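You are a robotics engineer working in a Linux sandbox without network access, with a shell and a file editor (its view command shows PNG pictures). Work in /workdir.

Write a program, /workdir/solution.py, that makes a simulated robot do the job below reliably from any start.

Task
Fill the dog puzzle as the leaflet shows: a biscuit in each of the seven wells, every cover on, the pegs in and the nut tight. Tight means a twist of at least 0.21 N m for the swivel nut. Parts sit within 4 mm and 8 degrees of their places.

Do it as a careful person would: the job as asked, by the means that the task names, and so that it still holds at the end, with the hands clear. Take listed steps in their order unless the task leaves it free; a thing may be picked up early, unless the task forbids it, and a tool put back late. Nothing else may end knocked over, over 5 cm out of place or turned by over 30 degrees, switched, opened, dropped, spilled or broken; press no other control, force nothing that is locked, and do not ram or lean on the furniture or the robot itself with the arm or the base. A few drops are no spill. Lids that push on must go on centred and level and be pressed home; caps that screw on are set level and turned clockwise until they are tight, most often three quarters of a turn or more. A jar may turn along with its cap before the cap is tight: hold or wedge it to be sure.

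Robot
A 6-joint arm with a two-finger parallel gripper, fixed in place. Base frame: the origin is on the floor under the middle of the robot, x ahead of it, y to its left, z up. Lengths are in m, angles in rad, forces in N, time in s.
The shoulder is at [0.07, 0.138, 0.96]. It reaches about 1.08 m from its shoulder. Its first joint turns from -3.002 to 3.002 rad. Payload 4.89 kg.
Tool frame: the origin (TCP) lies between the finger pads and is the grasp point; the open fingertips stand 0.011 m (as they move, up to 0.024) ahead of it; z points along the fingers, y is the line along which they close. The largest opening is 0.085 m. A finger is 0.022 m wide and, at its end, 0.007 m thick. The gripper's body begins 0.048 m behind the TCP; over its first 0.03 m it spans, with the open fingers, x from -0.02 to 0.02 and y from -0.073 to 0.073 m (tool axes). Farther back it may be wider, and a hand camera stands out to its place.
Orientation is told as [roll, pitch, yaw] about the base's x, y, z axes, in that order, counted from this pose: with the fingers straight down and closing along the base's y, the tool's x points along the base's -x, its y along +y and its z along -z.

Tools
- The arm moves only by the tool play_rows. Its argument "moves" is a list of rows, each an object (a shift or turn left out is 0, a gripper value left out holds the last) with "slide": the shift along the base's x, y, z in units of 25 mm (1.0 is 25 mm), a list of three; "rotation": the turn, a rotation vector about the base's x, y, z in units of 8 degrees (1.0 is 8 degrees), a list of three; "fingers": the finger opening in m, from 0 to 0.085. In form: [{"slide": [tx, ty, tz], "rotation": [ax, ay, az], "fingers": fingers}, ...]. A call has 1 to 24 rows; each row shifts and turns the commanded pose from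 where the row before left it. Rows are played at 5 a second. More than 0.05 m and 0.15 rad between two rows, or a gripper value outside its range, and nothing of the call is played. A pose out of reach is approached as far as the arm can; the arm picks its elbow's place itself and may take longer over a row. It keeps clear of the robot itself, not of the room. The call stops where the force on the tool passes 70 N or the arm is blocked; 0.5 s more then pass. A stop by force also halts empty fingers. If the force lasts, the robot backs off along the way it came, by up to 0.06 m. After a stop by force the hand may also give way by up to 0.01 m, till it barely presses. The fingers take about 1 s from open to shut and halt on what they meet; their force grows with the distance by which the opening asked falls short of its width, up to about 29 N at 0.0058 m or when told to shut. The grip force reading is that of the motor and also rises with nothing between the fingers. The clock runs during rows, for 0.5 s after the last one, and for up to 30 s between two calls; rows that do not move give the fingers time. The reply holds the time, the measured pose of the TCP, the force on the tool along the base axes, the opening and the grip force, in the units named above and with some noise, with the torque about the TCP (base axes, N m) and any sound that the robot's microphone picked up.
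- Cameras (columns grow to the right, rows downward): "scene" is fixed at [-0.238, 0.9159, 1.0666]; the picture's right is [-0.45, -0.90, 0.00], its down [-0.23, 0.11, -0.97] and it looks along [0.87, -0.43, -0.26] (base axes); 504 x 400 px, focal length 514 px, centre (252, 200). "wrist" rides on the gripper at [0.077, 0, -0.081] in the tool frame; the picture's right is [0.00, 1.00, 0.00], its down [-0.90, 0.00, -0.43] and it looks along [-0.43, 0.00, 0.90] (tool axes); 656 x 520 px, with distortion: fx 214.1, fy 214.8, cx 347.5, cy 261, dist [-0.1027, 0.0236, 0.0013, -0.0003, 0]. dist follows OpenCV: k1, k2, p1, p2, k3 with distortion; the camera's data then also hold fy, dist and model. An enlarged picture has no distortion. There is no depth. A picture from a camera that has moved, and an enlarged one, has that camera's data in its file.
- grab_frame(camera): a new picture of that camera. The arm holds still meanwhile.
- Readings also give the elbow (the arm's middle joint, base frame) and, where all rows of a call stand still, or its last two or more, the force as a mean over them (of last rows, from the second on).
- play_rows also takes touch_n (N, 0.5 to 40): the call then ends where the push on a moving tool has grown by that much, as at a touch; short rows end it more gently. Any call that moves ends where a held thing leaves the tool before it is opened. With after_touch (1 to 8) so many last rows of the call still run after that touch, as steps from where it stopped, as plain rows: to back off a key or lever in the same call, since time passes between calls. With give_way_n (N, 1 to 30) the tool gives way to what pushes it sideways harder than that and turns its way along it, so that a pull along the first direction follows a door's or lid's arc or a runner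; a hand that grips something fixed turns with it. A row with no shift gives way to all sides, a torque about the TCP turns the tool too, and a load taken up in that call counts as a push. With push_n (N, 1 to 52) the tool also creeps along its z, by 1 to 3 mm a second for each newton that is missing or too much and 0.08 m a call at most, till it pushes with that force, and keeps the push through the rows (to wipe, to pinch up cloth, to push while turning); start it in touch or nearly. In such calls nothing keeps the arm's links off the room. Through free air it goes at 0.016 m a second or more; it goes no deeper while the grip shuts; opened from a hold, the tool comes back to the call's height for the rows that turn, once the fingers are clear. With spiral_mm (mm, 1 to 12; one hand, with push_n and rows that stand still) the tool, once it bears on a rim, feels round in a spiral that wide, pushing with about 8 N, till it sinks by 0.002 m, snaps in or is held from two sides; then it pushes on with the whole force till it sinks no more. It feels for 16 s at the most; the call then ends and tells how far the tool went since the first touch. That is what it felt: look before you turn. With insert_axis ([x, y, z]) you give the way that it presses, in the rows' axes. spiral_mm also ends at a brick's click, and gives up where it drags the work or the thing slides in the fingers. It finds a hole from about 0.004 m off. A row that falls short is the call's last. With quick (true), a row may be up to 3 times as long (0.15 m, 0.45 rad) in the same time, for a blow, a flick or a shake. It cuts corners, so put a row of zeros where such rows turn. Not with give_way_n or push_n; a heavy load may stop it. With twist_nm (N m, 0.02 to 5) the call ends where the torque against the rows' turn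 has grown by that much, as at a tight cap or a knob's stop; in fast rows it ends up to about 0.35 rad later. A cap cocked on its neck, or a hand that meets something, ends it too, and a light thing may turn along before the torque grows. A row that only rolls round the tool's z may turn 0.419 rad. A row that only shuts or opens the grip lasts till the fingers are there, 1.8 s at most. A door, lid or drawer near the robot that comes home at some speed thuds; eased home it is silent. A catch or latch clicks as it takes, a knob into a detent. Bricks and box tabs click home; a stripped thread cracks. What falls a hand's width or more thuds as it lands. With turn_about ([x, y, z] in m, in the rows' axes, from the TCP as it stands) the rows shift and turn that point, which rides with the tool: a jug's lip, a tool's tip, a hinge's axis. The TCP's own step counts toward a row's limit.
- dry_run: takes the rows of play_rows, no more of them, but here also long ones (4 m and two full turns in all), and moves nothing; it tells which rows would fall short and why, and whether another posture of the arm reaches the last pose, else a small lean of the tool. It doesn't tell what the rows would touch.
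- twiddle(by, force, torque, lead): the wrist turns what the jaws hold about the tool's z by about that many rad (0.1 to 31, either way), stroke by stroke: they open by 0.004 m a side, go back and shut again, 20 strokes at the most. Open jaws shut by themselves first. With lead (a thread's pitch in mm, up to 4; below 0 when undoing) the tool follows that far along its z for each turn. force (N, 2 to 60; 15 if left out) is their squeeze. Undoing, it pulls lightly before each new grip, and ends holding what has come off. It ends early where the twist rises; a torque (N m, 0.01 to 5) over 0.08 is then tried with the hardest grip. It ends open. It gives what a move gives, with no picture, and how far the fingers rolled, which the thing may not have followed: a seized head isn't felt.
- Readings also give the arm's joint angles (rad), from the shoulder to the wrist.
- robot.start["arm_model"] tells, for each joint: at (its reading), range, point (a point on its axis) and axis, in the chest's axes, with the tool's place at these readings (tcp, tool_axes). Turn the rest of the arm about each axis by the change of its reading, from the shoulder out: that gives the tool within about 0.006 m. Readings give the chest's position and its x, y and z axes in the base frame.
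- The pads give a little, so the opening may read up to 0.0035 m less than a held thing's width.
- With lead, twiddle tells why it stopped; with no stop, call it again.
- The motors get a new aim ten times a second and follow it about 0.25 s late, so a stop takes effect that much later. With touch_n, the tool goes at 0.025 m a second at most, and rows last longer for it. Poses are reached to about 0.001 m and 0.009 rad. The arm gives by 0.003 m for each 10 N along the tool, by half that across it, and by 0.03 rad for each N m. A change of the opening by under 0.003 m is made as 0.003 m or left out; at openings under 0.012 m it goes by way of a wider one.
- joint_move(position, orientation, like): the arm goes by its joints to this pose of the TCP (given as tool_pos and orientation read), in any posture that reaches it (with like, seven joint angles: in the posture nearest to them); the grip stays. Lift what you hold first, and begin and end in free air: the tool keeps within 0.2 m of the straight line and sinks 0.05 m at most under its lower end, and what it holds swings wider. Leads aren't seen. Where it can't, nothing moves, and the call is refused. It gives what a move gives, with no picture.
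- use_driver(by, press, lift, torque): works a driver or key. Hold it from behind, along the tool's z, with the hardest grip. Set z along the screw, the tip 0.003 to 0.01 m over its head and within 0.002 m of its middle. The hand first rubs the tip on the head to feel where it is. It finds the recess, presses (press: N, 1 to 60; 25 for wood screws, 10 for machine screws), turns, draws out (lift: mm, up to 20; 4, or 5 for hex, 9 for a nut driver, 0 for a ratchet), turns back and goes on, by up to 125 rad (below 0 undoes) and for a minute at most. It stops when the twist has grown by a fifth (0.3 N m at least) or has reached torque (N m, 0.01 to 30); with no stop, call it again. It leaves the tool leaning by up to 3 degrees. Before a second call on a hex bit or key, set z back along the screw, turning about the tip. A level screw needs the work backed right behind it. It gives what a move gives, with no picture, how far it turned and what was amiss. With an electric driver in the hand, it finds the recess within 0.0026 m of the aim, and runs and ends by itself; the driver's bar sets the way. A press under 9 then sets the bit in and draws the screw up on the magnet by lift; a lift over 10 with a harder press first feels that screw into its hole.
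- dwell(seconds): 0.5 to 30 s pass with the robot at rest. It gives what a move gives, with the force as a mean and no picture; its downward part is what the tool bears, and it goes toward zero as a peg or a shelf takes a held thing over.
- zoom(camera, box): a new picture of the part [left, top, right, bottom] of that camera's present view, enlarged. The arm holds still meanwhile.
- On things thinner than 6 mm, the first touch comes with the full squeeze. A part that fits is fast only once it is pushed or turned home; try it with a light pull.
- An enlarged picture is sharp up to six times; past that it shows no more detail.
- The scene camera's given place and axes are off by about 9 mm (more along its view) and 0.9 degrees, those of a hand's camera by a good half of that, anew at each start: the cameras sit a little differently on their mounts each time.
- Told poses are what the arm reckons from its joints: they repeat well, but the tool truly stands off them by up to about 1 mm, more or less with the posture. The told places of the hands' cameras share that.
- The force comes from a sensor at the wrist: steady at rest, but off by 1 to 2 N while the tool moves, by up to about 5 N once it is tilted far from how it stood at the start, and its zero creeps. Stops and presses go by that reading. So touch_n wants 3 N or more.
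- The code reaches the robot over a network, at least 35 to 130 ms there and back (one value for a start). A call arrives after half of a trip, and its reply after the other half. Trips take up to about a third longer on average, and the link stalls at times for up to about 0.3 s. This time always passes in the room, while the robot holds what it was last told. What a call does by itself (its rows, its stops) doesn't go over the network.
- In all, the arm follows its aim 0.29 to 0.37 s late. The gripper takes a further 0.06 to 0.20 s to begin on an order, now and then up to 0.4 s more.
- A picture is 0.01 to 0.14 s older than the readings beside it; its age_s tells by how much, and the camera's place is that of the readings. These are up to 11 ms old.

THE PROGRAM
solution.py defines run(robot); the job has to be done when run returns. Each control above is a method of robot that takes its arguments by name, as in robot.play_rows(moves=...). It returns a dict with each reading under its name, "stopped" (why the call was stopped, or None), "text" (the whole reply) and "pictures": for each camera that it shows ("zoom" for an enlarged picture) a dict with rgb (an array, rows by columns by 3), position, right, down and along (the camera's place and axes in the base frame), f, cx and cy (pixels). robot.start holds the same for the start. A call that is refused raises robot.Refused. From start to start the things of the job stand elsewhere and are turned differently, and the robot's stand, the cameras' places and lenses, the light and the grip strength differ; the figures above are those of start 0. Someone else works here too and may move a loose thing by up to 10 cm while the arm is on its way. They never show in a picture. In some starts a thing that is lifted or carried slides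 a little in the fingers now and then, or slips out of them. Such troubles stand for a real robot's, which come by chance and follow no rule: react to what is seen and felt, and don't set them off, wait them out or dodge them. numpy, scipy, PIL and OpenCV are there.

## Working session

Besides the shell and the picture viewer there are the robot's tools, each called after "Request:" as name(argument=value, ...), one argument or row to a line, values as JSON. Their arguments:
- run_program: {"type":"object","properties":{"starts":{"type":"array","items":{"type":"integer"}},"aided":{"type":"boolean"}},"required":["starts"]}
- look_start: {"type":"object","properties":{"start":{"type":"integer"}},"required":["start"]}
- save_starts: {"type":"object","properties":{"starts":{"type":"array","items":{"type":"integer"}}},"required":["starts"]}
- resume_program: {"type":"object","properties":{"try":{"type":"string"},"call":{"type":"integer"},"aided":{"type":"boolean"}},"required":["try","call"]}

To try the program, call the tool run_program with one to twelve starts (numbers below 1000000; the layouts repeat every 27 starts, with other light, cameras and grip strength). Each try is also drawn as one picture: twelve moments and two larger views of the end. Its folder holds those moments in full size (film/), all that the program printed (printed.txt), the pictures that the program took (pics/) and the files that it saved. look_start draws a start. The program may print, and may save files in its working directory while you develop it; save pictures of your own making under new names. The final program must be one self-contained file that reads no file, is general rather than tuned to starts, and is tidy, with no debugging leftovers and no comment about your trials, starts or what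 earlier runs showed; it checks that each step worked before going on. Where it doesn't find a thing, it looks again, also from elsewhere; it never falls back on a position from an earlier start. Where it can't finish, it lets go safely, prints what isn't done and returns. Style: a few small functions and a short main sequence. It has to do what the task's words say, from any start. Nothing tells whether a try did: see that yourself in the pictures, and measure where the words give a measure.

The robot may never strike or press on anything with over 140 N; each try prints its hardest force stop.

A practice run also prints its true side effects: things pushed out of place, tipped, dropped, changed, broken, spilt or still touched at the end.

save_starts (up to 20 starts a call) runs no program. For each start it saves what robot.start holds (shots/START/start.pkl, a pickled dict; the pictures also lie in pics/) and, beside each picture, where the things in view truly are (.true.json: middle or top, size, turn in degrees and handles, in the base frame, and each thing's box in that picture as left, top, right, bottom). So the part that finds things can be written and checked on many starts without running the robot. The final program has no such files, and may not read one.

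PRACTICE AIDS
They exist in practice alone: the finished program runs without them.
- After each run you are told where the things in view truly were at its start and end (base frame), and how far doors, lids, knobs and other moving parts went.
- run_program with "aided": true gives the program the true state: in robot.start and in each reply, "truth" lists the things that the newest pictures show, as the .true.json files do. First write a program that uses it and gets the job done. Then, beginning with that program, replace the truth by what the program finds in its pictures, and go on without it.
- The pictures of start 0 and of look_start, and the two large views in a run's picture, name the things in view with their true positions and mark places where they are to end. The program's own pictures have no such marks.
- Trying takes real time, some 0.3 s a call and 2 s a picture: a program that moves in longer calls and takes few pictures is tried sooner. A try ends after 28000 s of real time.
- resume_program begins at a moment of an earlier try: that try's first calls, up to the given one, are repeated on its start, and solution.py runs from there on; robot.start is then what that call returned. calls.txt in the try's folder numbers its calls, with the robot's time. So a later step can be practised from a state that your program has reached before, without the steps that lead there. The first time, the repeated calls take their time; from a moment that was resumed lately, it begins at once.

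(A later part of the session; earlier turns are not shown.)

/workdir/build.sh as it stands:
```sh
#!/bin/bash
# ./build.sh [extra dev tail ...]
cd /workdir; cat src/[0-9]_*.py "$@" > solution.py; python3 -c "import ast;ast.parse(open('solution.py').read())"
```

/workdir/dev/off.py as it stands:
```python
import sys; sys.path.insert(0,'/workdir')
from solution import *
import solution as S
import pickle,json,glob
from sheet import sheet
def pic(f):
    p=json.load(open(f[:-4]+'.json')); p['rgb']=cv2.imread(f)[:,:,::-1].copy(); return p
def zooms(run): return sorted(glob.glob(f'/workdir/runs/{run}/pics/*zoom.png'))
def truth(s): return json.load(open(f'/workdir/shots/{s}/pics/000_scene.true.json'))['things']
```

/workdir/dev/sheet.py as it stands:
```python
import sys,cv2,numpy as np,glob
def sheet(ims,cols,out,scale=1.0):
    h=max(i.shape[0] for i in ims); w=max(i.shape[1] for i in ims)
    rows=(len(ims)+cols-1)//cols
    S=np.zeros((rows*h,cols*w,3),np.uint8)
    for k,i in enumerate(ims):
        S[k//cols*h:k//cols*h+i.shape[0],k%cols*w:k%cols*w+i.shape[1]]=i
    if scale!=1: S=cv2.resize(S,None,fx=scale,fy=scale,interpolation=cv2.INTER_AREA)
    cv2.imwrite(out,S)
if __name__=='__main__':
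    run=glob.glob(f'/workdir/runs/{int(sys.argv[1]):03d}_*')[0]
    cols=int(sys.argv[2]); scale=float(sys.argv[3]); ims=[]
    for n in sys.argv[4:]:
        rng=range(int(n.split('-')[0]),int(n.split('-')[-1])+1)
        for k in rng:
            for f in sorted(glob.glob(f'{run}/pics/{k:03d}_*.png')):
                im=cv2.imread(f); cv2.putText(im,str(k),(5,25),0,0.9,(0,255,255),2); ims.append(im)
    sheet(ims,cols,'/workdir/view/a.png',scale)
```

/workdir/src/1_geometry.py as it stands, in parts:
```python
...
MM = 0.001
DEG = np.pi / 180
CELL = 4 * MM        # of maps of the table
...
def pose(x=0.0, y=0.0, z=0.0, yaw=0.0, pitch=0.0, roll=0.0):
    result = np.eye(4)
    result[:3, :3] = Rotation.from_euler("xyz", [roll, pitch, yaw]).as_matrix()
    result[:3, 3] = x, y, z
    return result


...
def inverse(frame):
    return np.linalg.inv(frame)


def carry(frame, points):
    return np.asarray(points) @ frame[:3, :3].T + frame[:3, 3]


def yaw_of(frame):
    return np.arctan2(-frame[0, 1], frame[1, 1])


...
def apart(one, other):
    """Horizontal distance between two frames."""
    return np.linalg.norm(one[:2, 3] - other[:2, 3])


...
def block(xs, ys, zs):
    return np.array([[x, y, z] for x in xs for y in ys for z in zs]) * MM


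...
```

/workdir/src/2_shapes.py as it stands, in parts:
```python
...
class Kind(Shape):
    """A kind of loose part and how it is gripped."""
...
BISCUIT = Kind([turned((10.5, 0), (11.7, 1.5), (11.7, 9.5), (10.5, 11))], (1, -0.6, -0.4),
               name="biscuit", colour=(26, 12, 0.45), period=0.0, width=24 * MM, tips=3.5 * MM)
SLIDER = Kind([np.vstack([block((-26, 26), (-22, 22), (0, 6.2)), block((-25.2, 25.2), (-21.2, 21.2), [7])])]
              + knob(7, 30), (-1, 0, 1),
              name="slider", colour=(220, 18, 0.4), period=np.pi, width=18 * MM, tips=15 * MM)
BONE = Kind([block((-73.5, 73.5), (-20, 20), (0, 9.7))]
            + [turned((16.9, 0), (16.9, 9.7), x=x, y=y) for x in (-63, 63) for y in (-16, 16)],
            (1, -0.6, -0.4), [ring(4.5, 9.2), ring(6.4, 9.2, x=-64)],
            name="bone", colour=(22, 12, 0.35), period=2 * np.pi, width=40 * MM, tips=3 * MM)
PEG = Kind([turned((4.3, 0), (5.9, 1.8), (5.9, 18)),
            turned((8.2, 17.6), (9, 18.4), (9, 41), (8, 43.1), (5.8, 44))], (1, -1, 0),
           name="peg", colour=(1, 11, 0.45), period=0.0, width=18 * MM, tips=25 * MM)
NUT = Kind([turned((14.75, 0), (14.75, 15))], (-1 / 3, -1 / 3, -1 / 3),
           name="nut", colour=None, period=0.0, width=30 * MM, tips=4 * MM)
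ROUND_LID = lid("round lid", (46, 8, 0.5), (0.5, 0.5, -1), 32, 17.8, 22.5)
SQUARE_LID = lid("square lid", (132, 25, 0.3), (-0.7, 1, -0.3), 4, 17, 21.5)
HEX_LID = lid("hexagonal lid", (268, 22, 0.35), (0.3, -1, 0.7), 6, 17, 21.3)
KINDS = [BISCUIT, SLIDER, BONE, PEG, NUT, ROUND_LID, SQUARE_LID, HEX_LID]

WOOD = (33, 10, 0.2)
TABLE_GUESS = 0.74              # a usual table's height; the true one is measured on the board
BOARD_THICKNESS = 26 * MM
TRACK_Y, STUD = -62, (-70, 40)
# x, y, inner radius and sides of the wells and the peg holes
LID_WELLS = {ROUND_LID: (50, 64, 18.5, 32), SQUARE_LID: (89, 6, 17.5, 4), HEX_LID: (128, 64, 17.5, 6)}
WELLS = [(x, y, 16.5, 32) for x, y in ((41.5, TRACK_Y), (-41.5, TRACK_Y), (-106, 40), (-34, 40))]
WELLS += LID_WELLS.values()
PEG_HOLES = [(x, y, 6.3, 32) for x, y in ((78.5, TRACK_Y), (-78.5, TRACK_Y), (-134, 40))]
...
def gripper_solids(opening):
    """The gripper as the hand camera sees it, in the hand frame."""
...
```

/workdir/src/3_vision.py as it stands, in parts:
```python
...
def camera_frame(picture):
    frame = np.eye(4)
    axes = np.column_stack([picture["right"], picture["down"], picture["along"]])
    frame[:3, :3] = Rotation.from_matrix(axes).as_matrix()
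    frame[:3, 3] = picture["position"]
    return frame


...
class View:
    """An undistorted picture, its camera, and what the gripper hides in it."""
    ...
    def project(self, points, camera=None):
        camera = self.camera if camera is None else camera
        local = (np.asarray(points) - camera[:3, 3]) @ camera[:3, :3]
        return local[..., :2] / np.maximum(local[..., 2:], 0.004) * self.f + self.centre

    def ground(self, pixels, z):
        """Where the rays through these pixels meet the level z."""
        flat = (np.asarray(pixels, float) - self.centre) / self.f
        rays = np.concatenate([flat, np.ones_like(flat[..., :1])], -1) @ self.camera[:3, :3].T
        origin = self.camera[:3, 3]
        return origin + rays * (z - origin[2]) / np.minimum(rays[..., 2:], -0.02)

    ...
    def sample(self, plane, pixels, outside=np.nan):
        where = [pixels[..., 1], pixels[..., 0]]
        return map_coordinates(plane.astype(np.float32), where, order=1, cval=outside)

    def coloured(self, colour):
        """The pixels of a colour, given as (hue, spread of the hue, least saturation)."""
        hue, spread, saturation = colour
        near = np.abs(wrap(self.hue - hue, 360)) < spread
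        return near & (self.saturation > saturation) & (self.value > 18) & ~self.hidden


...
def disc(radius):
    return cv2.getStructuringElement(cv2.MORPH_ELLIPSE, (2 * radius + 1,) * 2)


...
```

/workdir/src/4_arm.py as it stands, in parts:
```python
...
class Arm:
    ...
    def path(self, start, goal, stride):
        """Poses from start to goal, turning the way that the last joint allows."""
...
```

Request:
run_program(
  starts=[0,2,3,5,7,9,10,12],
)

```text
start 0: the program ran to its end; ended at 29 s after 20 calls; force stops 0; side effects: none; picture: runs/009_start0/film.png
truly, at the start (base frame, m): dog puzzle board middle [0.581, 0.588, 0.765], turned 48.0 degrees; dog biscuit middle [0.291, 0.841, 0.749], turned -27.0 degrees; dog biscuit middle [0.329, 0.801, 0.749], turned -7.0 degrees; dog biscuit middle [0.366, 0.762, 0.749], turned 13.0 degrees; dog biscuit middle [0.403, 0.723, 0.749], turned 33.0 degrees; dog biscuit middle [0.348, 0.857, 0.749], turned 53.0 degrees; dog biscuit middle [0.386, 0.818, 0.749], turned 73.0 degrees; dog biscuit middle [0.423, 0.779, 0.749], turned 93.0 degrees; puzzle slider middle [0.745, 0.469, 0.755], turned -137.0 degrees; puzzle slider middle [0.99, 0.156, 0.755], turned -25.0 degrees; swivel bone middle [0.305, 0.629, 0.745], turned 109.0 degrees; locking peg middle [0.803, 0.524, 0.762], turned 96.0 degrees; locking peg middle [0.652, 0.453, 0.762], turned 55.0 degrees; locking peg middle [0.744, 0.355, 0.762], turned 10.0 degrees; round lid middle [0.81, 0.312, 0.757], turned -124.0 degrees; square lid middle [0.786, 0.234, 0.757], turned 62.0 degrees
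truly, at the end (base frame, m): dog puzzle board middle [0.581, 0.588, 0.765], turned 48.0 degrees; dog biscuit middle [0.291, 0.841, 0.749], turned -27.0 degrees; dog biscuit middle [0.329, 0.801, 0.749], turned -7.0 degrees; dog biscuit middle [0.366, 0.762, 0.749], turned 13.0 degrees; dog biscuit middle [0.403, 0.723, 0.749], turned 33.0 degrees; dog biscuit middle [0.348, 0.857, 0.749], turned 53.0 degrees; dog biscuit middle [0.386, 0.818, 0.749], turned 73.0 degrees; dog biscuit middle [0.423, 0.779, 0.749], turned 93.0 degrees; puzzle slider middle [0.745, 0.469, 0.755], turned -137.0 degrees; puzzle slider middle [0.99, 0.156, 0.755], turned -25.0 degrees; swivel bone middle [0.305, 0.629, 0.745], turned 109.0 degrees; locking peg middle [0.803, 0.524, 0.762], turned 96.0 degrees; locking peg middle [0.652, 0.453, 0.762], turned 55.0 degrees; locking peg middle [0.744, 0.355, 0.762], turned 10.0 degrees; round lid middle [0.81, 0.312, 0.757], turned -124.0 degrees; square lid middle [0.786, 0.234, 0.757], turned 62.0 degrees
cal [2.33251652 2.88396714 6.33365839] [ 3.18478231 -0.98342822 10.43301691] [0.58088101 0.58799435 0.76571798] 46.86287614447324 0.8246352044169843

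start 2: the program ran to its end; ended at 27 s after 20 calls; force stops 0; side effects: none; picture: runs/009_start2/film.png
truly, at the start (base frame, m): dog puzzle board middle [0.564, 0.449, 0.765], turned -131.0 degrees; dog biscuit middle [0.322, 0.726, 0.749], turned -15.0 degrees; dog biscuit middle [0.365, 0.694, 0.749], turned 5.0 degrees; dog biscuit middle [0.409, 0.663, 0.749], turned 25.0 degrees; dog biscuit middle [0.453, 0.632, 0.749], turned 45.0 degrees; dog biscuit middle [0.374, 0.753, 0.749], turned 65.0 degrees; dog biscuit middle [0.418, 0.722, 0.749], turned 85.0 degrees; dog biscuit middle [0.462, 0.69, 0.749], turned 105.0 degrees; puzzle slider middle [0.896, 0.055, 0.755], turned -86.0 degrees; puzzle slider middle [0.579, 0.213, 0.755], turned 113.0 degrees; swivel bone middle [0.308, 0.52, 0.745], turned 55.0 degrees; locking peg middle [0.622, 0.294, 0.762], turned 61.0 degrees; locking peg middle [0.79, 0.412, 0.762], turned 144.0 degrees; locking peg middle [0.702, 0.214, 0.762], turned 33.0 degrees; round lid middle [0.844, 0.373, 0.757], turned -111.0 degrees; square lid middle [0.965, 0.337, 0.757], turned -170.0 degrees
truly, at the end (base frame, m): dog puzzle board middle [0.564, 0.449, 0.765], turned -131.0 degrees; dog biscuit middle [0.322, 0.726, 0.749], turned -15.0 degrees; dog biscuit middle [0.365, 0.694, 0.749], turned 5.0 degrees; dog biscuit middle [0.409, 0.663, 0.749], turned 25.0 degrees; dog biscuit middle [0.453, 0.632, 0.749], turned 45.0 degrees; dog biscuit middle [0.374, 0.753, 0.749], turned 65.0 degrees; dog biscuit middle [0.418, 0.722, 0.749], turned 85.0 degrees; dog biscuit middle [0.462, 0.69, 0.749], turned 105.0 degrees; puzzle slider middle [0.896, 0.055, 0.755], turned -86.0 degrees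; puzzle slider middle [0.579, 0.213, 0.755], turned 113.0 degrees; swivel bone middle [0.308, 0.52, 0.745], turned 55.0 degrees; locking peg middle [0.622, 0.294, 0.762], turned 61.0 degrees; locking peg middle [0.79, 0.412, 0.762], turned 144.0 degrees; locking peg middle [0.702, 0.214, 0.762], turned 33.0 degrees; round lid middle [0.844, 0.373, 0.757], turned -111.0 degrees; square lid middle [0.965, 0.337, 0.757], turned -170.0 degrees
cal [-5.04675039 -0.65125776 -4.85414694] [-7.74356234  3.23898349 -2.49896959] [0.56451389 0.44911976 0.76671187] -130.65452715851077 0.8340742677824268

start 3: the program ran to its end; ended at 26 s after 20 calls; force stops 0; side effects: none; picture: runs/009_start3/film.png
truly, at the start (base frame, m): dog puzzle board middle [0.494, 0.584, 0.765], turned -136.0 degrees; dog biscuit middle [0.299, 0.89, 0.749], turned -28.0 degrees; dog biscuit middle [0.335, 0.85, 0.749], turned -8.0 degrees; dog biscuit middle [0.372, 0.81, 0.749], turned 12.0 degrees; dog biscuit middle [0.408, 0.77, 0.749], turned 32.0 degrees; dog biscuit middle [0.357, 0.906, 0.749], turned 52.0 degrees; dog biscuit middle [0.393, 0.866, 0.749], turned 72.0 degrees; dog biscuit middle [0.429, 0.826, 0.749], turned 92.0 degrees; puzzle slider middle [0.561, 0.413, 0.755], turned 167.0 degrees; puzzle slider middle [0.647, 0.467, 0.755], turned 40.0 degrees; swivel bone middle [0.28, 0.662, 0.745], turned -17.0 degrees; locking peg middle [0.922, 0.557, 0.762], turned 35.0 degrees; locking peg middle [0.801, 0.221, 0.762], turned -72.0 degrees; locking peg middle [0.633, 0.371, 0.762], turned -37.0 degrees; round lid middle [0.702, 0.242, 0.757], turned -75.0 degrees; square lid middle [0.537, 0.322, 0.757], turned -93.0 degrees
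truly, at the end (base frame, m): dog puzzle board middle [0.494, 0.584, 0.765], turned -136.0 degrees; dog biscuit middle [0.299, 0.89, 0.749], turned -28.0 degrees; dog biscuit middle [0.335, 0.85, 0.749], turned -8.0 degrees; dog biscuit middle [0.372, 0.81, 0.749], turned 12.0 degrees; dog biscuit middle [0.408, 0.77, 0.749], turned 32.0 degrees; dog biscuit middle [0.357, 0.906, 0.749], turned 52.0 degrees; dog biscuit middle [0.393, 0.866, 0.749], turned 72.0 degrees; dog biscuit middle [0.429, 0.826, 0.749], turned 92.0 degrees; puzzle slider middle [0.561, 0.413, 0.755], turned 167.0 degrees; puzzle slider middle [0.647, 0.467, 0.755], turned 40.0 degrees; swivel bone middle [0.28, 0.662, 0.745], turned -17.0 degrees; locking peg middle [0.922, 0.557, 0.762], turned 35.0 degrees; locking peg middle [0.801, 0.221, 0.762], turned -72.0 degrees; locking peg middle [0.633, 0.371, 0.762], turned -37.0 degrees; round lid middle [0.702, 0.242, 0.757], turned -75.0 degrees; square lid middle [0.537, 0.322, 0.757], turned -93.0 degrees
cal [ 1.09816905 -1.69392955 -2.08594794] [ 6.50067389 -5.89292563 -4.25820833] [0.49435661 0.58495619 0.76714194] -135.90176514389157 0.796037296037296

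start 5: the program ran to its end; ended at 28 s after 20 calls; force stops 0; side effects: none; picture: runs/009_start5/film.png
truly, at the start (base frame, m): dog puzzle board middle [0.446, 0.544, 0.765], turned -46.0 degrees; dog biscuit middle [0.173, 0.851, 0.749], turned -12.0 degrees; dog biscuit middle [0.219, 0.823, 0.749], turned 8.0 degrees; dog biscuit middle [0.265, 0.795, 0.749], turned 28.0 degrees; dog biscuit middle [0.311, 0.767, 0.749], turned 48.0 degrees; dog biscuit middle [0.224, 0.882, 0.749], turned 68.0 degrees; dog biscuit middle [0.27, 0.854, 0.749], turned 88.0 degrees; dog biscuit middle [0.316, 0.826, 0.749], turned 108.0 degrees; puzzle slider middle [0.316, 0.453, 0.755], turned 37.0 degrees; puzzle slider middle [0.648, 0.571, 0.755], turned 8.0 degrees; swivel bone middle [0.13, 0.69, 0.745], turned 117.0 degrees; locking peg middle [0.854, 0.493, 0.762], turned -32.0 degrees; locking peg middle [0.369, 0.427, 0.762], turned -124.0 degrees; locking peg middle [0.727, 0.249, 0.762], turned -154.0 degrees; round lid middle [0.501, 0.738, 0.757], turned -108.0 degrees; square lid middle [0.663, 0.222, 0.757], turned 127.0 degrees
truly, at the end (base frame, m): dog puzzle board middle [0.446, 0.544, 0.765], turned -46.0 degrees; dog biscuit middle [0.173, 0.851, 0.749], turned -12.0 degrees; dog biscuit middle [0.219, 0.823, 0.749], turned 8.0 degrees; dog biscuit middle [0.265, 0.795, 0.749], turned 28.0 degrees; dog biscuit middle [0.311, 0.767, 0.749], turned 48.0 degrees; dog biscuit middle [0.224, 0.882, 0.749], turned 68.0 degrees; dog biscuit middle [0.27, 0.854, 0.749], turned 88.0 degrees; dog biscuit middle [0.316, 0.826, 0.749], turned 108.0 degrees; puzzle slider middle [0.316, 0.453, 0.755], turned 37.0 degrees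; puzzle slider middle [0.648, 0.571, 0.755], turned 8.0 degrees; swivel bone middle [0.13, 0.69, 0.745], turned 117.0 degrees; locking peg middle [0.854, 0.493, 0.762], turned -32.0 degrees; locking peg middle [0.369, 0.427, 0.762], turned -124.0 degrees; locking peg middle [0.727, 0.249, 0.762], turned -154.0 degrees; round lid middle [0.501, 0.738, 0.757], turned -108.0 degrees; square lid middle [0.663, 0.222, 0.757], turned 127.0 degrees
cal [-0.29317694 -1.95398458 -7.77831111] [  3.161134   -12.57132849   0.89827709] [0.44668338 0.54320944 0.76837062] -46.01297349392558 0.7111814055838261

start 7: the program ran to its end; ended at 26 s after 20 calls; force stops 0; side effects: none; picture: runs/009_start7/film.png
truly, at the start (base frame, m): dog puzzle board middle [0.472, 0.532, 0.765], turned -45.0 degrees; dog biscuit middle [0.133, 0.802, 0.749], turned -16.0 degrees; dog biscuit middle [0.177, 0.77, 0.749], turned 4.0 degrees; dog biscuit middle [0.22, 0.738, 0.749], turned 24.0 degrees; dog biscuit middle [0.264, 0.706, 0.749], turned 44.0 degrees; dog biscuit middle [0.186, 0.829, 0.749], turned 64.0 degrees; dog biscuit middle [0.23, 0.797, 0.749], turned 84.0 degrees; dog biscuit middle [0.273, 0.765, 0.749], turned 104.0 degrees; puzzle slider middle [0.387, 0.393, 0.755], turned -14.0 degrees; puzzle slider middle [0.681, 0.277, 0.755], turned -42.0 degrees; swivel bone middle [0.066, 0.698, 0.745], turned 139.0 degrees; locking peg middle [0.612, 0.602, 0.762], turned 91.0 degrees; locking peg middle [0.528, 0.247, 0.762], turned -82.0 degrees; locking peg middle [0.916, 0.36, 0.762], turned 33.0 degrees; round lid middle [0.633, 0.185, 0.757], turned -156.0 degrees; square lid middle [0.608, 0.33, 0.757], turned -140.0 degrees
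truly, at the end (base frame, m): dog puzzle board middle [0.472, 0.532, 0.765], turned -45.0 degrees; dog biscuit middle [0.133, 0.802, 0.749], turned -16.0 degrees; dog biscuit middle [0.177, 0.77, 0.749], turned 4.0 degrees; dog biscuit middle [0.22, 0.738, 0.749], turned 24.0 degrees; dog biscuit middle [0.264, 0.706, 0.749], turned 44.0 degrees; dog biscuit middle [0.186, 0.829, 0.749], turned 64.0 degrees; dog biscuit middle [0.23, 0.797, 0.749], turned 84.0 degrees; dog biscuit middle [0.273, 0.765, 0.749], turned 104.0 degrees; puzzle slider middle [0.387, 0.393, 0.755], turned -14.0 degrees; puzzle slider middle [0.681, 0.277, 0.755], turned -42.0 degrees; swivel bone middle [0.066, 0.698, 0.745], turned 139.0 degrees; locking peg middle [0.612, 0.602, 0.762], turned 91.0 degrees; locking peg middle [0.528, 0.247, 0.762], turned -82.0 degrees; locking peg middle [0.916, 0.36, 0.762], turned 33.0 degrees; round lid middle [0.633, 0.185, 0.757], turned -156.0 degrees; square lid middle [0.608, 0.33, 0.757], turned -140.0 degrees
cal [ 6.31747797 -3.90338356 -0.67075127] [ 6.20238094 -0.48903953  8.74937814] [0.47200827 0.531637   0.76719251] -45.139580747455426 0.74640434192673

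start 9: the program ran to its end; ended at 27 s after 20 calls; force stops 0; side effects: none; picture: runs/009_start9/film.png
truly, at the start (base frame, m): dog puzzle board middle [0.392, 0.52, 0.765], turned 48.0 degrees; dog biscuit middle [0.151, 0.765, 0.749], turned -19.0 degrees; dog biscuit middle [0.193, 0.731, 0.749], turned 1.0 degrees; dog biscuit middle [0.235, 0.697, 0.749], turned 21.0 degrees; dog biscuit middle [0.277, 0.663, 0.749], turned 41.0 degrees; dog biscuit middle [0.206, 0.79, 0.749], turned 61.0 degrees; dog biscuit middle [0.247, 0.756, 0.749], turned 81.0 degrees; dog biscuit middle [0.289, 0.722, 0.749], turned 101.0 degrees; puzzle slider middle [0.813, 0.263, 0.755], turned 61.0 degrees; puzzle slider middle [0.493, 0.333, 0.755], turned -131.0 degrees; swivel bone middle [0.074, 0.589, 0.745], turned -82.0 degrees; locking peg middle [0.559, 0.395, 0.762], turned 82.0 degrees; locking peg middle [0.584, 0.483, 0.762], turned -92.0 degrees; locking peg middle [0.562, 0.094, 0.762], turned 143.0 degrees; round lid middle [0.707, 0.135, 0.757], turned -121.0 degrees; square lid middle [0.684, 0.429, 0.757], turned 162.0 degrees
truly, at the end (base frame, m): dog puzzle board middle [0.392, 0.52, 0.765], turned 48.0 degrees; dog biscuit middle [0.151, 0.765, 0.749], turned -19.0 degrees; dog biscuit middle [0.193, 0.731, 0.749], turned 1.0 degrees; dog biscuit middle [0.235, 0.697, 0.749], turned 21.0 degrees; dog biscuit middle [0.277, 0.663, 0.749], turned 41.0 degrees; dog biscuit middle [0.206, 0.79, 0.749], turned 61.0 degrees; dog biscuit middle [0.247, 0.756, 0.749], turned 81.0 degrees; dog biscuit middle [0.289, 0.722, 0.749], turned 101.0 degrees; puzzle slider middle [0.813, 0.263, 0.755], turned 61.0 degrees;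 puzzle slider middle [0.493, 0.333, 0.755], turned -131.0 degrees; swivel bone middle [0.074, 0.589, 0.745], turned -82.0 degrees; locking peg middle [0.559, 0.395, 0.762], turned 82.0 degrees; locking peg middle [0.584, 0.483, 0.762], turned -92.0 degrees; locking peg middle [0.562, 0.094, 0.762], turned 143.0 degrees; round lid middle [0.707, 0.135, 0.757], turned -121.0 degrees; square lid middle [0.684, 0.429, 0.757], turned 162.0 degrees
cal [ -0.10877967  -2.71167956 -10.49426175] [ 6.90544665 -7.46061117  2.51954086] [0.39151472 0.5202938  0.76589636] 48.165488189760396 0.8866156282998944

start 10: the program ran to its end; ended at 27 s after 20 calls; force stops 0; side effects: none; picture: runs/009_start10/film.png
truly, at the start (base frame, m): dog puzzle board middle [0.559, 0.523, 0.765], turned 51.0 degrees; dog biscuit middle [0.317, 0.863, 0.749], turned -42.0 degrees; dog biscuit middle [0.342, 0.815, 0.749], turned -22.0 degrees; dog biscuit middle [0.367, 0.768, 0.749], turned -2.0 degrees; dog biscuit middle [0.392, 0.72, 0.749], turned 18.0 degrees; dog biscuit middle [0.376, 0.864, 0.749], turned 38.0 degrees; dog biscuit middle [0.401, 0.816, 0.749], turned 58.0 degrees; dog biscuit middle [0.426, 0.768, 0.749], turned 78.0 degrees; puzzle slider middle [0.884, 0.508, 0.755], turned -141.0 degrees; puzzle slider middle [0.582, 0.27, 0.755], turned 154.0 degrees; swivel bone middle [0.306, 0.587, 0.745], turned 121.0 degrees; locking peg middle [0.835, 0.165, 0.762], turned -95.0 degrees; locking peg middle [0.857, 0.427, 0.762], turned 60.0 degrees; locking peg middle [0.893, 0.159, 0.762], turned -147.0 degrees; round lid middle [0.685, 0.18, 0.757], turned 128.0 degrees; square lid middle [0.728, 0.376, 0.757], turned -134.0 degrees
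truly, at the end (base frame, m): dog puzzle board middle [0.559, 0.523, 0.765], turned 51.0 degrees; dog biscuit middle [0.317, 0.863, 0.749], turned -42.0 degrees; dog biscuit middle [0.342, 0.815, 0.749], turned -22.0 degrees; dog biscuit middle [0.367, 0.768, 0.749], turned -2.0 degrees; dog biscuit middle [0.392, 0.72, 0.749], turned 18.0 degrees; dog biscuit middle [0.376, 0.864, 0.749], turned 38.0 degrees; dog biscuit middle [0.401, 0.816, 0.749], turned 58.0 degrees; dog biscuit middle [0.426, 0.768, 0.749], turned 78.0 degrees; puzzle slider middle [0.884, 0.508, 0.755], turned -141.0 degrees; puzzle slider middle [0.582, 0.27, 0.755], turned 154.0 degrees; swivel bone middle [0.306, 0.587, 0.745], turned 121.0 degrees; locking peg middle [0.835, 0.165, 0.762], turned -95.0 degrees; locking peg middle [0.857, 0.427, 0.762], turned 60.0 degrees; locking peg middle [0.893, 0.159, 0.762], turned -147.0 degrees; round lid middle [0.685, 0.18, 0.757], turned 128.0 degrees; square lid middle [0.728, 0.376, 0.757], turned -134.0 degrees
cal [ 1.37214378 -0.41324396 -4.04023905] [-0.91129932  0.53518362  6.62981383] [0.55928844 0.52361672 0.76712093] 51.17607758351021 0.8271441786705431

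start 12: the program ran to its end; ended at 27 s after 20 calls; force stops 0; side effects: none; picture: runs/009_start12/film.png
truly, at the start (base frame, m): dog puzzle board middle [0.576, 0.501, 0.765], turned -42.0 degrees; dog biscuit middle [0.321, 0.859, 0.749], turned -26.0 degrees; dog biscuit middle [0.358, 0.82, 0.749], turned -6.0 degrees; dog biscuit middle [0.396, 0.781, 0.749], turned 14.0 degrees; dog biscuit middle [0.433, 0.742, 0.749], turned 34.0 degrees; dog biscuit middle [0.378, 0.876, 0.749], turned 54.0 degrees; dog biscuit middle [0.415, 0.837, 0.749], turned 74.0 degrees; dog biscuit middle [0.453, 0.798, 0.749], turned 94.0 degrees; puzzle slider middle [0.663, 0.265, 0.755], turned -130.0 degrees; puzzle slider middle [0.881, 0.527, 0.755], turned -179.0 degrees; swivel bone middle [0.256, 0.73, 0.745], turned -73.0 degrees; locking peg middle [0.523, 0.358, 0.762], turned 104.0 degrees; locking peg middle [0.822, 0.485, 0.762], turned -44.0 degrees; locking peg middle [0.734, 0.215, 0.762], turned 167.0 degrees; round lid middle [0.811, 0.277, 0.757], turned -85.0 degrees; square lid middle [0.804, 0.153, 0.757], turned 138.0 degrees
truly, at the end (base frame, m): dog puzzle board middle [0.576, 0.501, 0.765], turned -42.0 degrees; dog biscuit middle [0.321, 0.859, 0.749], turned -26.0 degrees; dog biscuit middle [0.358, 0.82, 0.749], turned -6.0 degrees; dog biscuit middle [0.396, 0.781, 0.749], turned 14.0 degrees; dog biscuit middle [0.433, 0.742, 0.749], turned 34.0 degrees; dog biscuit middle [0.378, 0.876, 0.749], turned 54.0 degrees; dog biscuit middle [0.415, 0.837, 0.749], turned 74.0 degrees; dog biscuit middle [0.453, 0.798, 0.749], turned 94.0 degrees; puzzle slider middle [0.663, 0.265, 0.755], turned -130.0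 degrees; puzzle slider middle [0.881, 0.527, 0.755], turned -179.0 degrees; swivel bone middle [0.256, 0.73, 0.745], turned -73.0 degrees; locking peg middle [0.523, 0.358, 0.762], turned 104.0 degrees; locking peg middle [0.822, 0.485, 0.762], turned -44.0 degrees; locking peg middle [0.734, 0.215, 0.762], turned 167.0 degrees; round lid middle [0.811, 0.277, 0.757], turned -85.0 degrees; square lid middle [0.804, 0.153, 0.757], turned 138.0 degrees
cal [-1.71281796  0.43120777  6.62708877] [-0.6948556   5.41169349 -5.9157166 ] [0.57614372 0.50083605 0.76715365] -41.69592193626466 0.7893875323966717
```

```bash
cd /workdir; python3 - <<'E'
import sys; sys.path.insert(0,'dev')
from off import *
for r in sorted(glob.glob('runs/00[89]_start*')):
    c=pickle.load(open(r+'/cal.pkl','rb')); s=int(r.split('start')[1]); t=[t for t in truth(s) if 'board' in t['name']][0]
    print(r,np.round((c[1][:3,3]-t['centre'])/MM,1),round(yaw_of(c[1])/DEG,2),t['yaw'])
ims=[]
for s in (0,2,5,10):
    z=zooms(f'009_start{s}'); ims+=[cv2.imread(z[i]) for i in (6,7,9)]
sheet(ims,3,'view/a.png',0.9)
E
```

```text
runs/008_start0 [-0.1  0.1  0.6] 47.41 48.0
runs/008_start1 [ 0.  -0.3  2. ] -41.21 -41.0
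runs/008_start15 [ 1.  -0.6  2.5] -32.75 -33.0
runs/008_start17 [-0.9 -0.6  1.9] -44.69 -45.0
runs/008_start18 [-1.   0.9  2.3] 103.26 104.0
runs/008_start4 [-1.2  0.2  1. ] -126.35 -126.0
runs/008_start6 [ 0.5 -0.5  1.4] -39.2 -39.0
runs/008_start8 [-1.5  1.3  1.2] -36.9 -36.0
runs/009_start0 [-0.1 -0.   0.7] 46.86 48.0
runs/009_start10 [0.3 0.6 2.1] 51.18 51.0
runs/009_start12 [ 0.1 -0.2  2.2] -41.7 -42.0
runs/009_start2 [0.5 0.1 1.7] -130.65 -131.0
runs/009_start3 [0.4 1.  2.1] -135.9 -136.0
runs/009_start5 [ 0.7 -0.8  3.4] -46.01 -46.0
runs/009_start7 [ 0.  -0.4  2.2] -45.14 -45.0
runs/009_start9 [-0.5  0.3  0.9] 48.17 48.0
```

View /workdir/view/a.png

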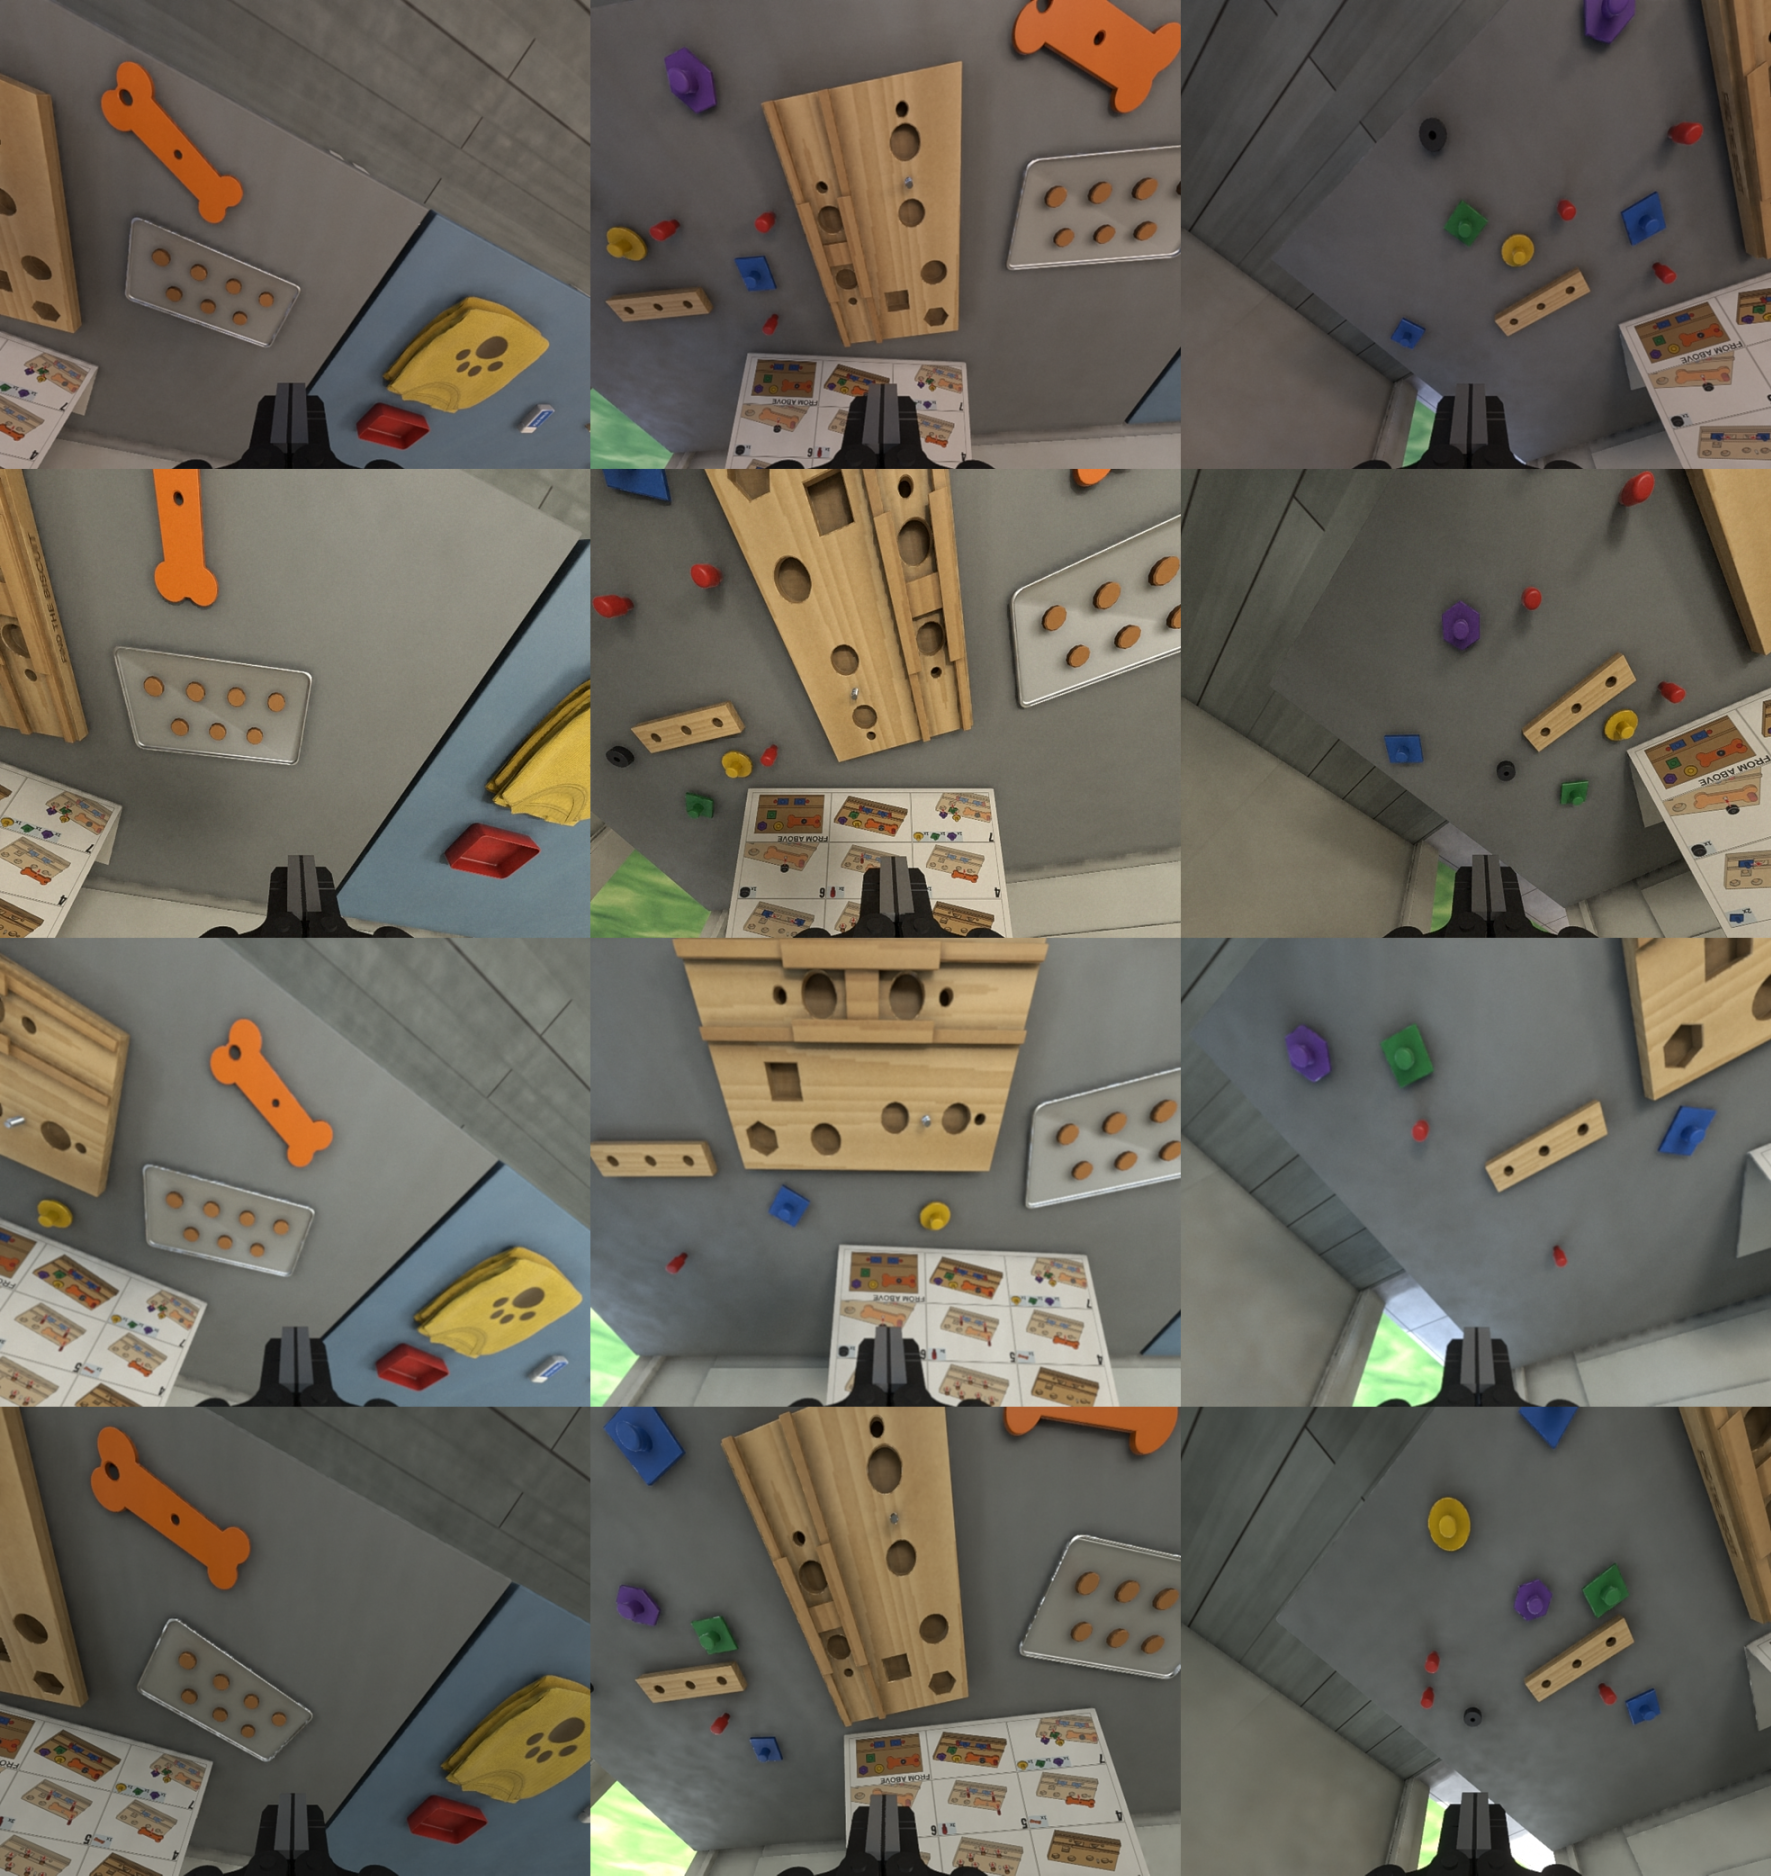

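```bash
cd /workdir; python3 - <<'E'
s=open('src/2_shapes.py').read()
s=s.replace('''KINDS = [BISCUIT, SLIDER, BONE, PEG, NUT, ROUND_LID, SQUARE_LID, HEX_LID]

WOOD = (33, 10, 0.2)
''','''WOOD = (33, 10, 0.2)
STAND = Kind([block((-60, 60), (-17.5, 17.5), (0, 18))], (1, 0, -1),
             name="wooden stand", colour=WOOD, period=np.pi, width=35 * MM, tips=0.0)
KINDS = [STAND, BONE, SLIDER, PEG, ROUND_LID, SQUARE_LID, HEX_LID, NUT, BISCUIT]
# The leaflet leans back along +x from the middle of its lower edge.
LEAFLET = np.vstack([block((0, 146), (-225, 225), [0]), block([146], (-225, 225), [270])])

''')
s=s.replace("colour=(22, 12, 0.35), period=2","colour=(21, 10, 0.45), period=2").replace("colour=(26, 12, 0.45)","colour=(27, 10, 0.42)")
open('src/2_shapes.py','w').write(s)
E
cat > src/3b_spot.py <<'E'


# ---------------------------------------------------------------- finding the leaflet and the parts

def find_leaflet(view, board):
    """The pose of the leaflet's lower edge, a long step from grey to white behind the board, or None."""
    table = board[2, 3] - BOARD_THICKNESS
    away = np.arctan2(*(board[:2, 3] - view.camera[:2, 3] / 2)[::-1])
    white = np.where(view.hidden, np.nan, view.log.min(2))
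    depths, widths = np.arange(0.08, 0.45, CELL), np.arange(-0.5, 0.5, CELL)
    floor = np.stack([*np.meshgrid(depths, widths, indexing="ij"), np.zeros((len(depths), len(widths)))], -1)
    best, found = 0.55, None
    for turn in np.arange(-50, 50, 1.0) * DEG:
        frame = pose(*board[:2, 3], table, away + turn)
        plan = view.sample(white, view.project(carry(frame, floor)))
        steps = np.clip(np.nan_to_num(plan[3:] - plan[:-3]) / 0.2, 0, 1).astype(np.float32)
        shares = cv2.blur(steps, (int(np.ptp(LEAFLET[:, 1]) / CELL), 1), borderType=cv2.BORDER_CONSTANT)
        row, column = np.unravel_index(shares.argmax(), shares.shape)
        if shares[row, column] > best:
            best, found = shares[row, column], frame @ pose(depths[row + 1], widths[column])
    return found


def painted(view, kind):
    """The pixels that have the colour of a kind of part."""
    if kind.colour is not None:
        mask = view.coloured(kind.colour)
    else:
        small = cv2.resize(np.where(view.hidden, 255, view.value), None, fx=0.125, fy=0.125)
        around = cv2.resize(cv2.morphologyEx(small, cv2.MORPH_CLOSE, disc(12)), view.value.shape[::-1])
        mask = (view.value < 0.62 * around) & (view.saturation < 0.35) & ~view.hidden
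    return cv2.morphologyEx(mask.astype(np.uint8), cv2.MORPH_OPEN, disc(1)) > 0


def lay_over(view, kind, patch, rests, z):
    """The pose at level z in which a part best covers a patch of pixels, and how well it does."""
    middle = patch.mean(0)
    results = []
    for rest in rests:
        level_seen = z + carry(rest, [0, 0, kind.height / 2])[2]
        frame = pose(*view.ground(middle, level_seen)[:2], z) @ rest
        for _ in range(2):
            moments = cv2.moments((view.cover(frame, kind.solids) & ~view.hidden).view(np.uint8), True)
            if moments["m00"]:
                centre = np.array([moments["m10"], moments["m01"]]) / moments["m00"]
                frame = pose(*(view.ground(middle, level_seen) - view.ground(centre, level_seen))) @ frame
        cover = view.cover(frame, kind.solids) & ~view.hidden
        shared = cover[patch[:, 1], patch[:, 0]].sum()
        results.append((frame, shared / (np.count_nonzero(cover) + len(patch) - shared)))
    return max(results, key=lambda result: result[1])


def upright(kind):
    """The ways in which a part can stand."""
    return [pose(yaw=yaw) for yaw in np.arange(0, max(min(kind.period, np.pi), DEG), 10 * DEG)]
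E
mv src/3b_spot.py src/4_spot.py; mv src/4_arm.py src/5_arm.py; mv src/5_job.py src/9_job.py; ./build.sh
cat >> dev/off.py <<'E'
def load(run, idx, opening):
    fix,board,mount,gains=pickle.load(open(f'/workdir/runs/{run}/cal.pkl','rb'))
    p=pic(zooms(run)[idx]); v=View(p,gains,fix,camera_frame(p)@inverse(mount),opening); v.rgb=p['rgb']; return v,board
def draw(im,view,frame,solids,col=(0,255,255)):
    m=view.cover(frame,solids).astype(np.uint8)
    cs,_=cv2.findContours(m,cv2.RETR_LIST,cv2.CHAIN_APPROX_NONE); cv2.drawContours(im,cs,-1,col,1)
E
cat > dev/t1.py <<'E'
from off import *
import time
ims=[]
for s in (0,2,3,5,7,9,10,12):
    v,board=load(f'009_start{s}',7,0.0)
    t=time.time(); L=find_leaflet(v,board); print(s,time.time()-t, None if L is None else (np.round(L[:3,3],3),np.round(yaw_of(L)/DEG), np.round(apart(L,board),3)))
    im=v.rgb[:,:,::-1].copy(); draw(im,v,L,[LEAFLET]); draw(im,v,v.hand,gripper_solids(0),(0,0,255)); ims.append(im)
sheet(ims,4,'/workdir/view/a.png',0.7)
E
python3 dev/t1.py
```

```text
0 0.15112566947937012 (array([0.796, 0.685, 0.74 ]), np.float64(35.0), np.float64(0.236))
2 0.1473860740661621 (array([0.779, 0.574, 0.741]), np.float64(32.0), np.float64(0.248))
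3 0.14406418800354004 (array([0.714, 0.734, 0.741]), np.float64(57.0), np.float64(0.265))
5 0.1438758373260498 (array([0.508, 0.822, 0.742]), np.float64(41.0), np.float64(0.286))
7 0.15373730659484863 (array([0.636, 0.685, 0.741]), np.float64(47.0), np.float64(0.225))
9 0.14748334884643555 (array([0.581, 0.661, 0.74 ]), np.float64(38.0), np.float64(0.236))
10 0.15709400177001953 (array([0.625, 0.757, 0.741]), np.float64(44.0), np.float64(0.242))
12 0.15171146392822266 (array([0.657, 0.729, 0.741]), np.float64(40.0), np.float64(0.242))
```

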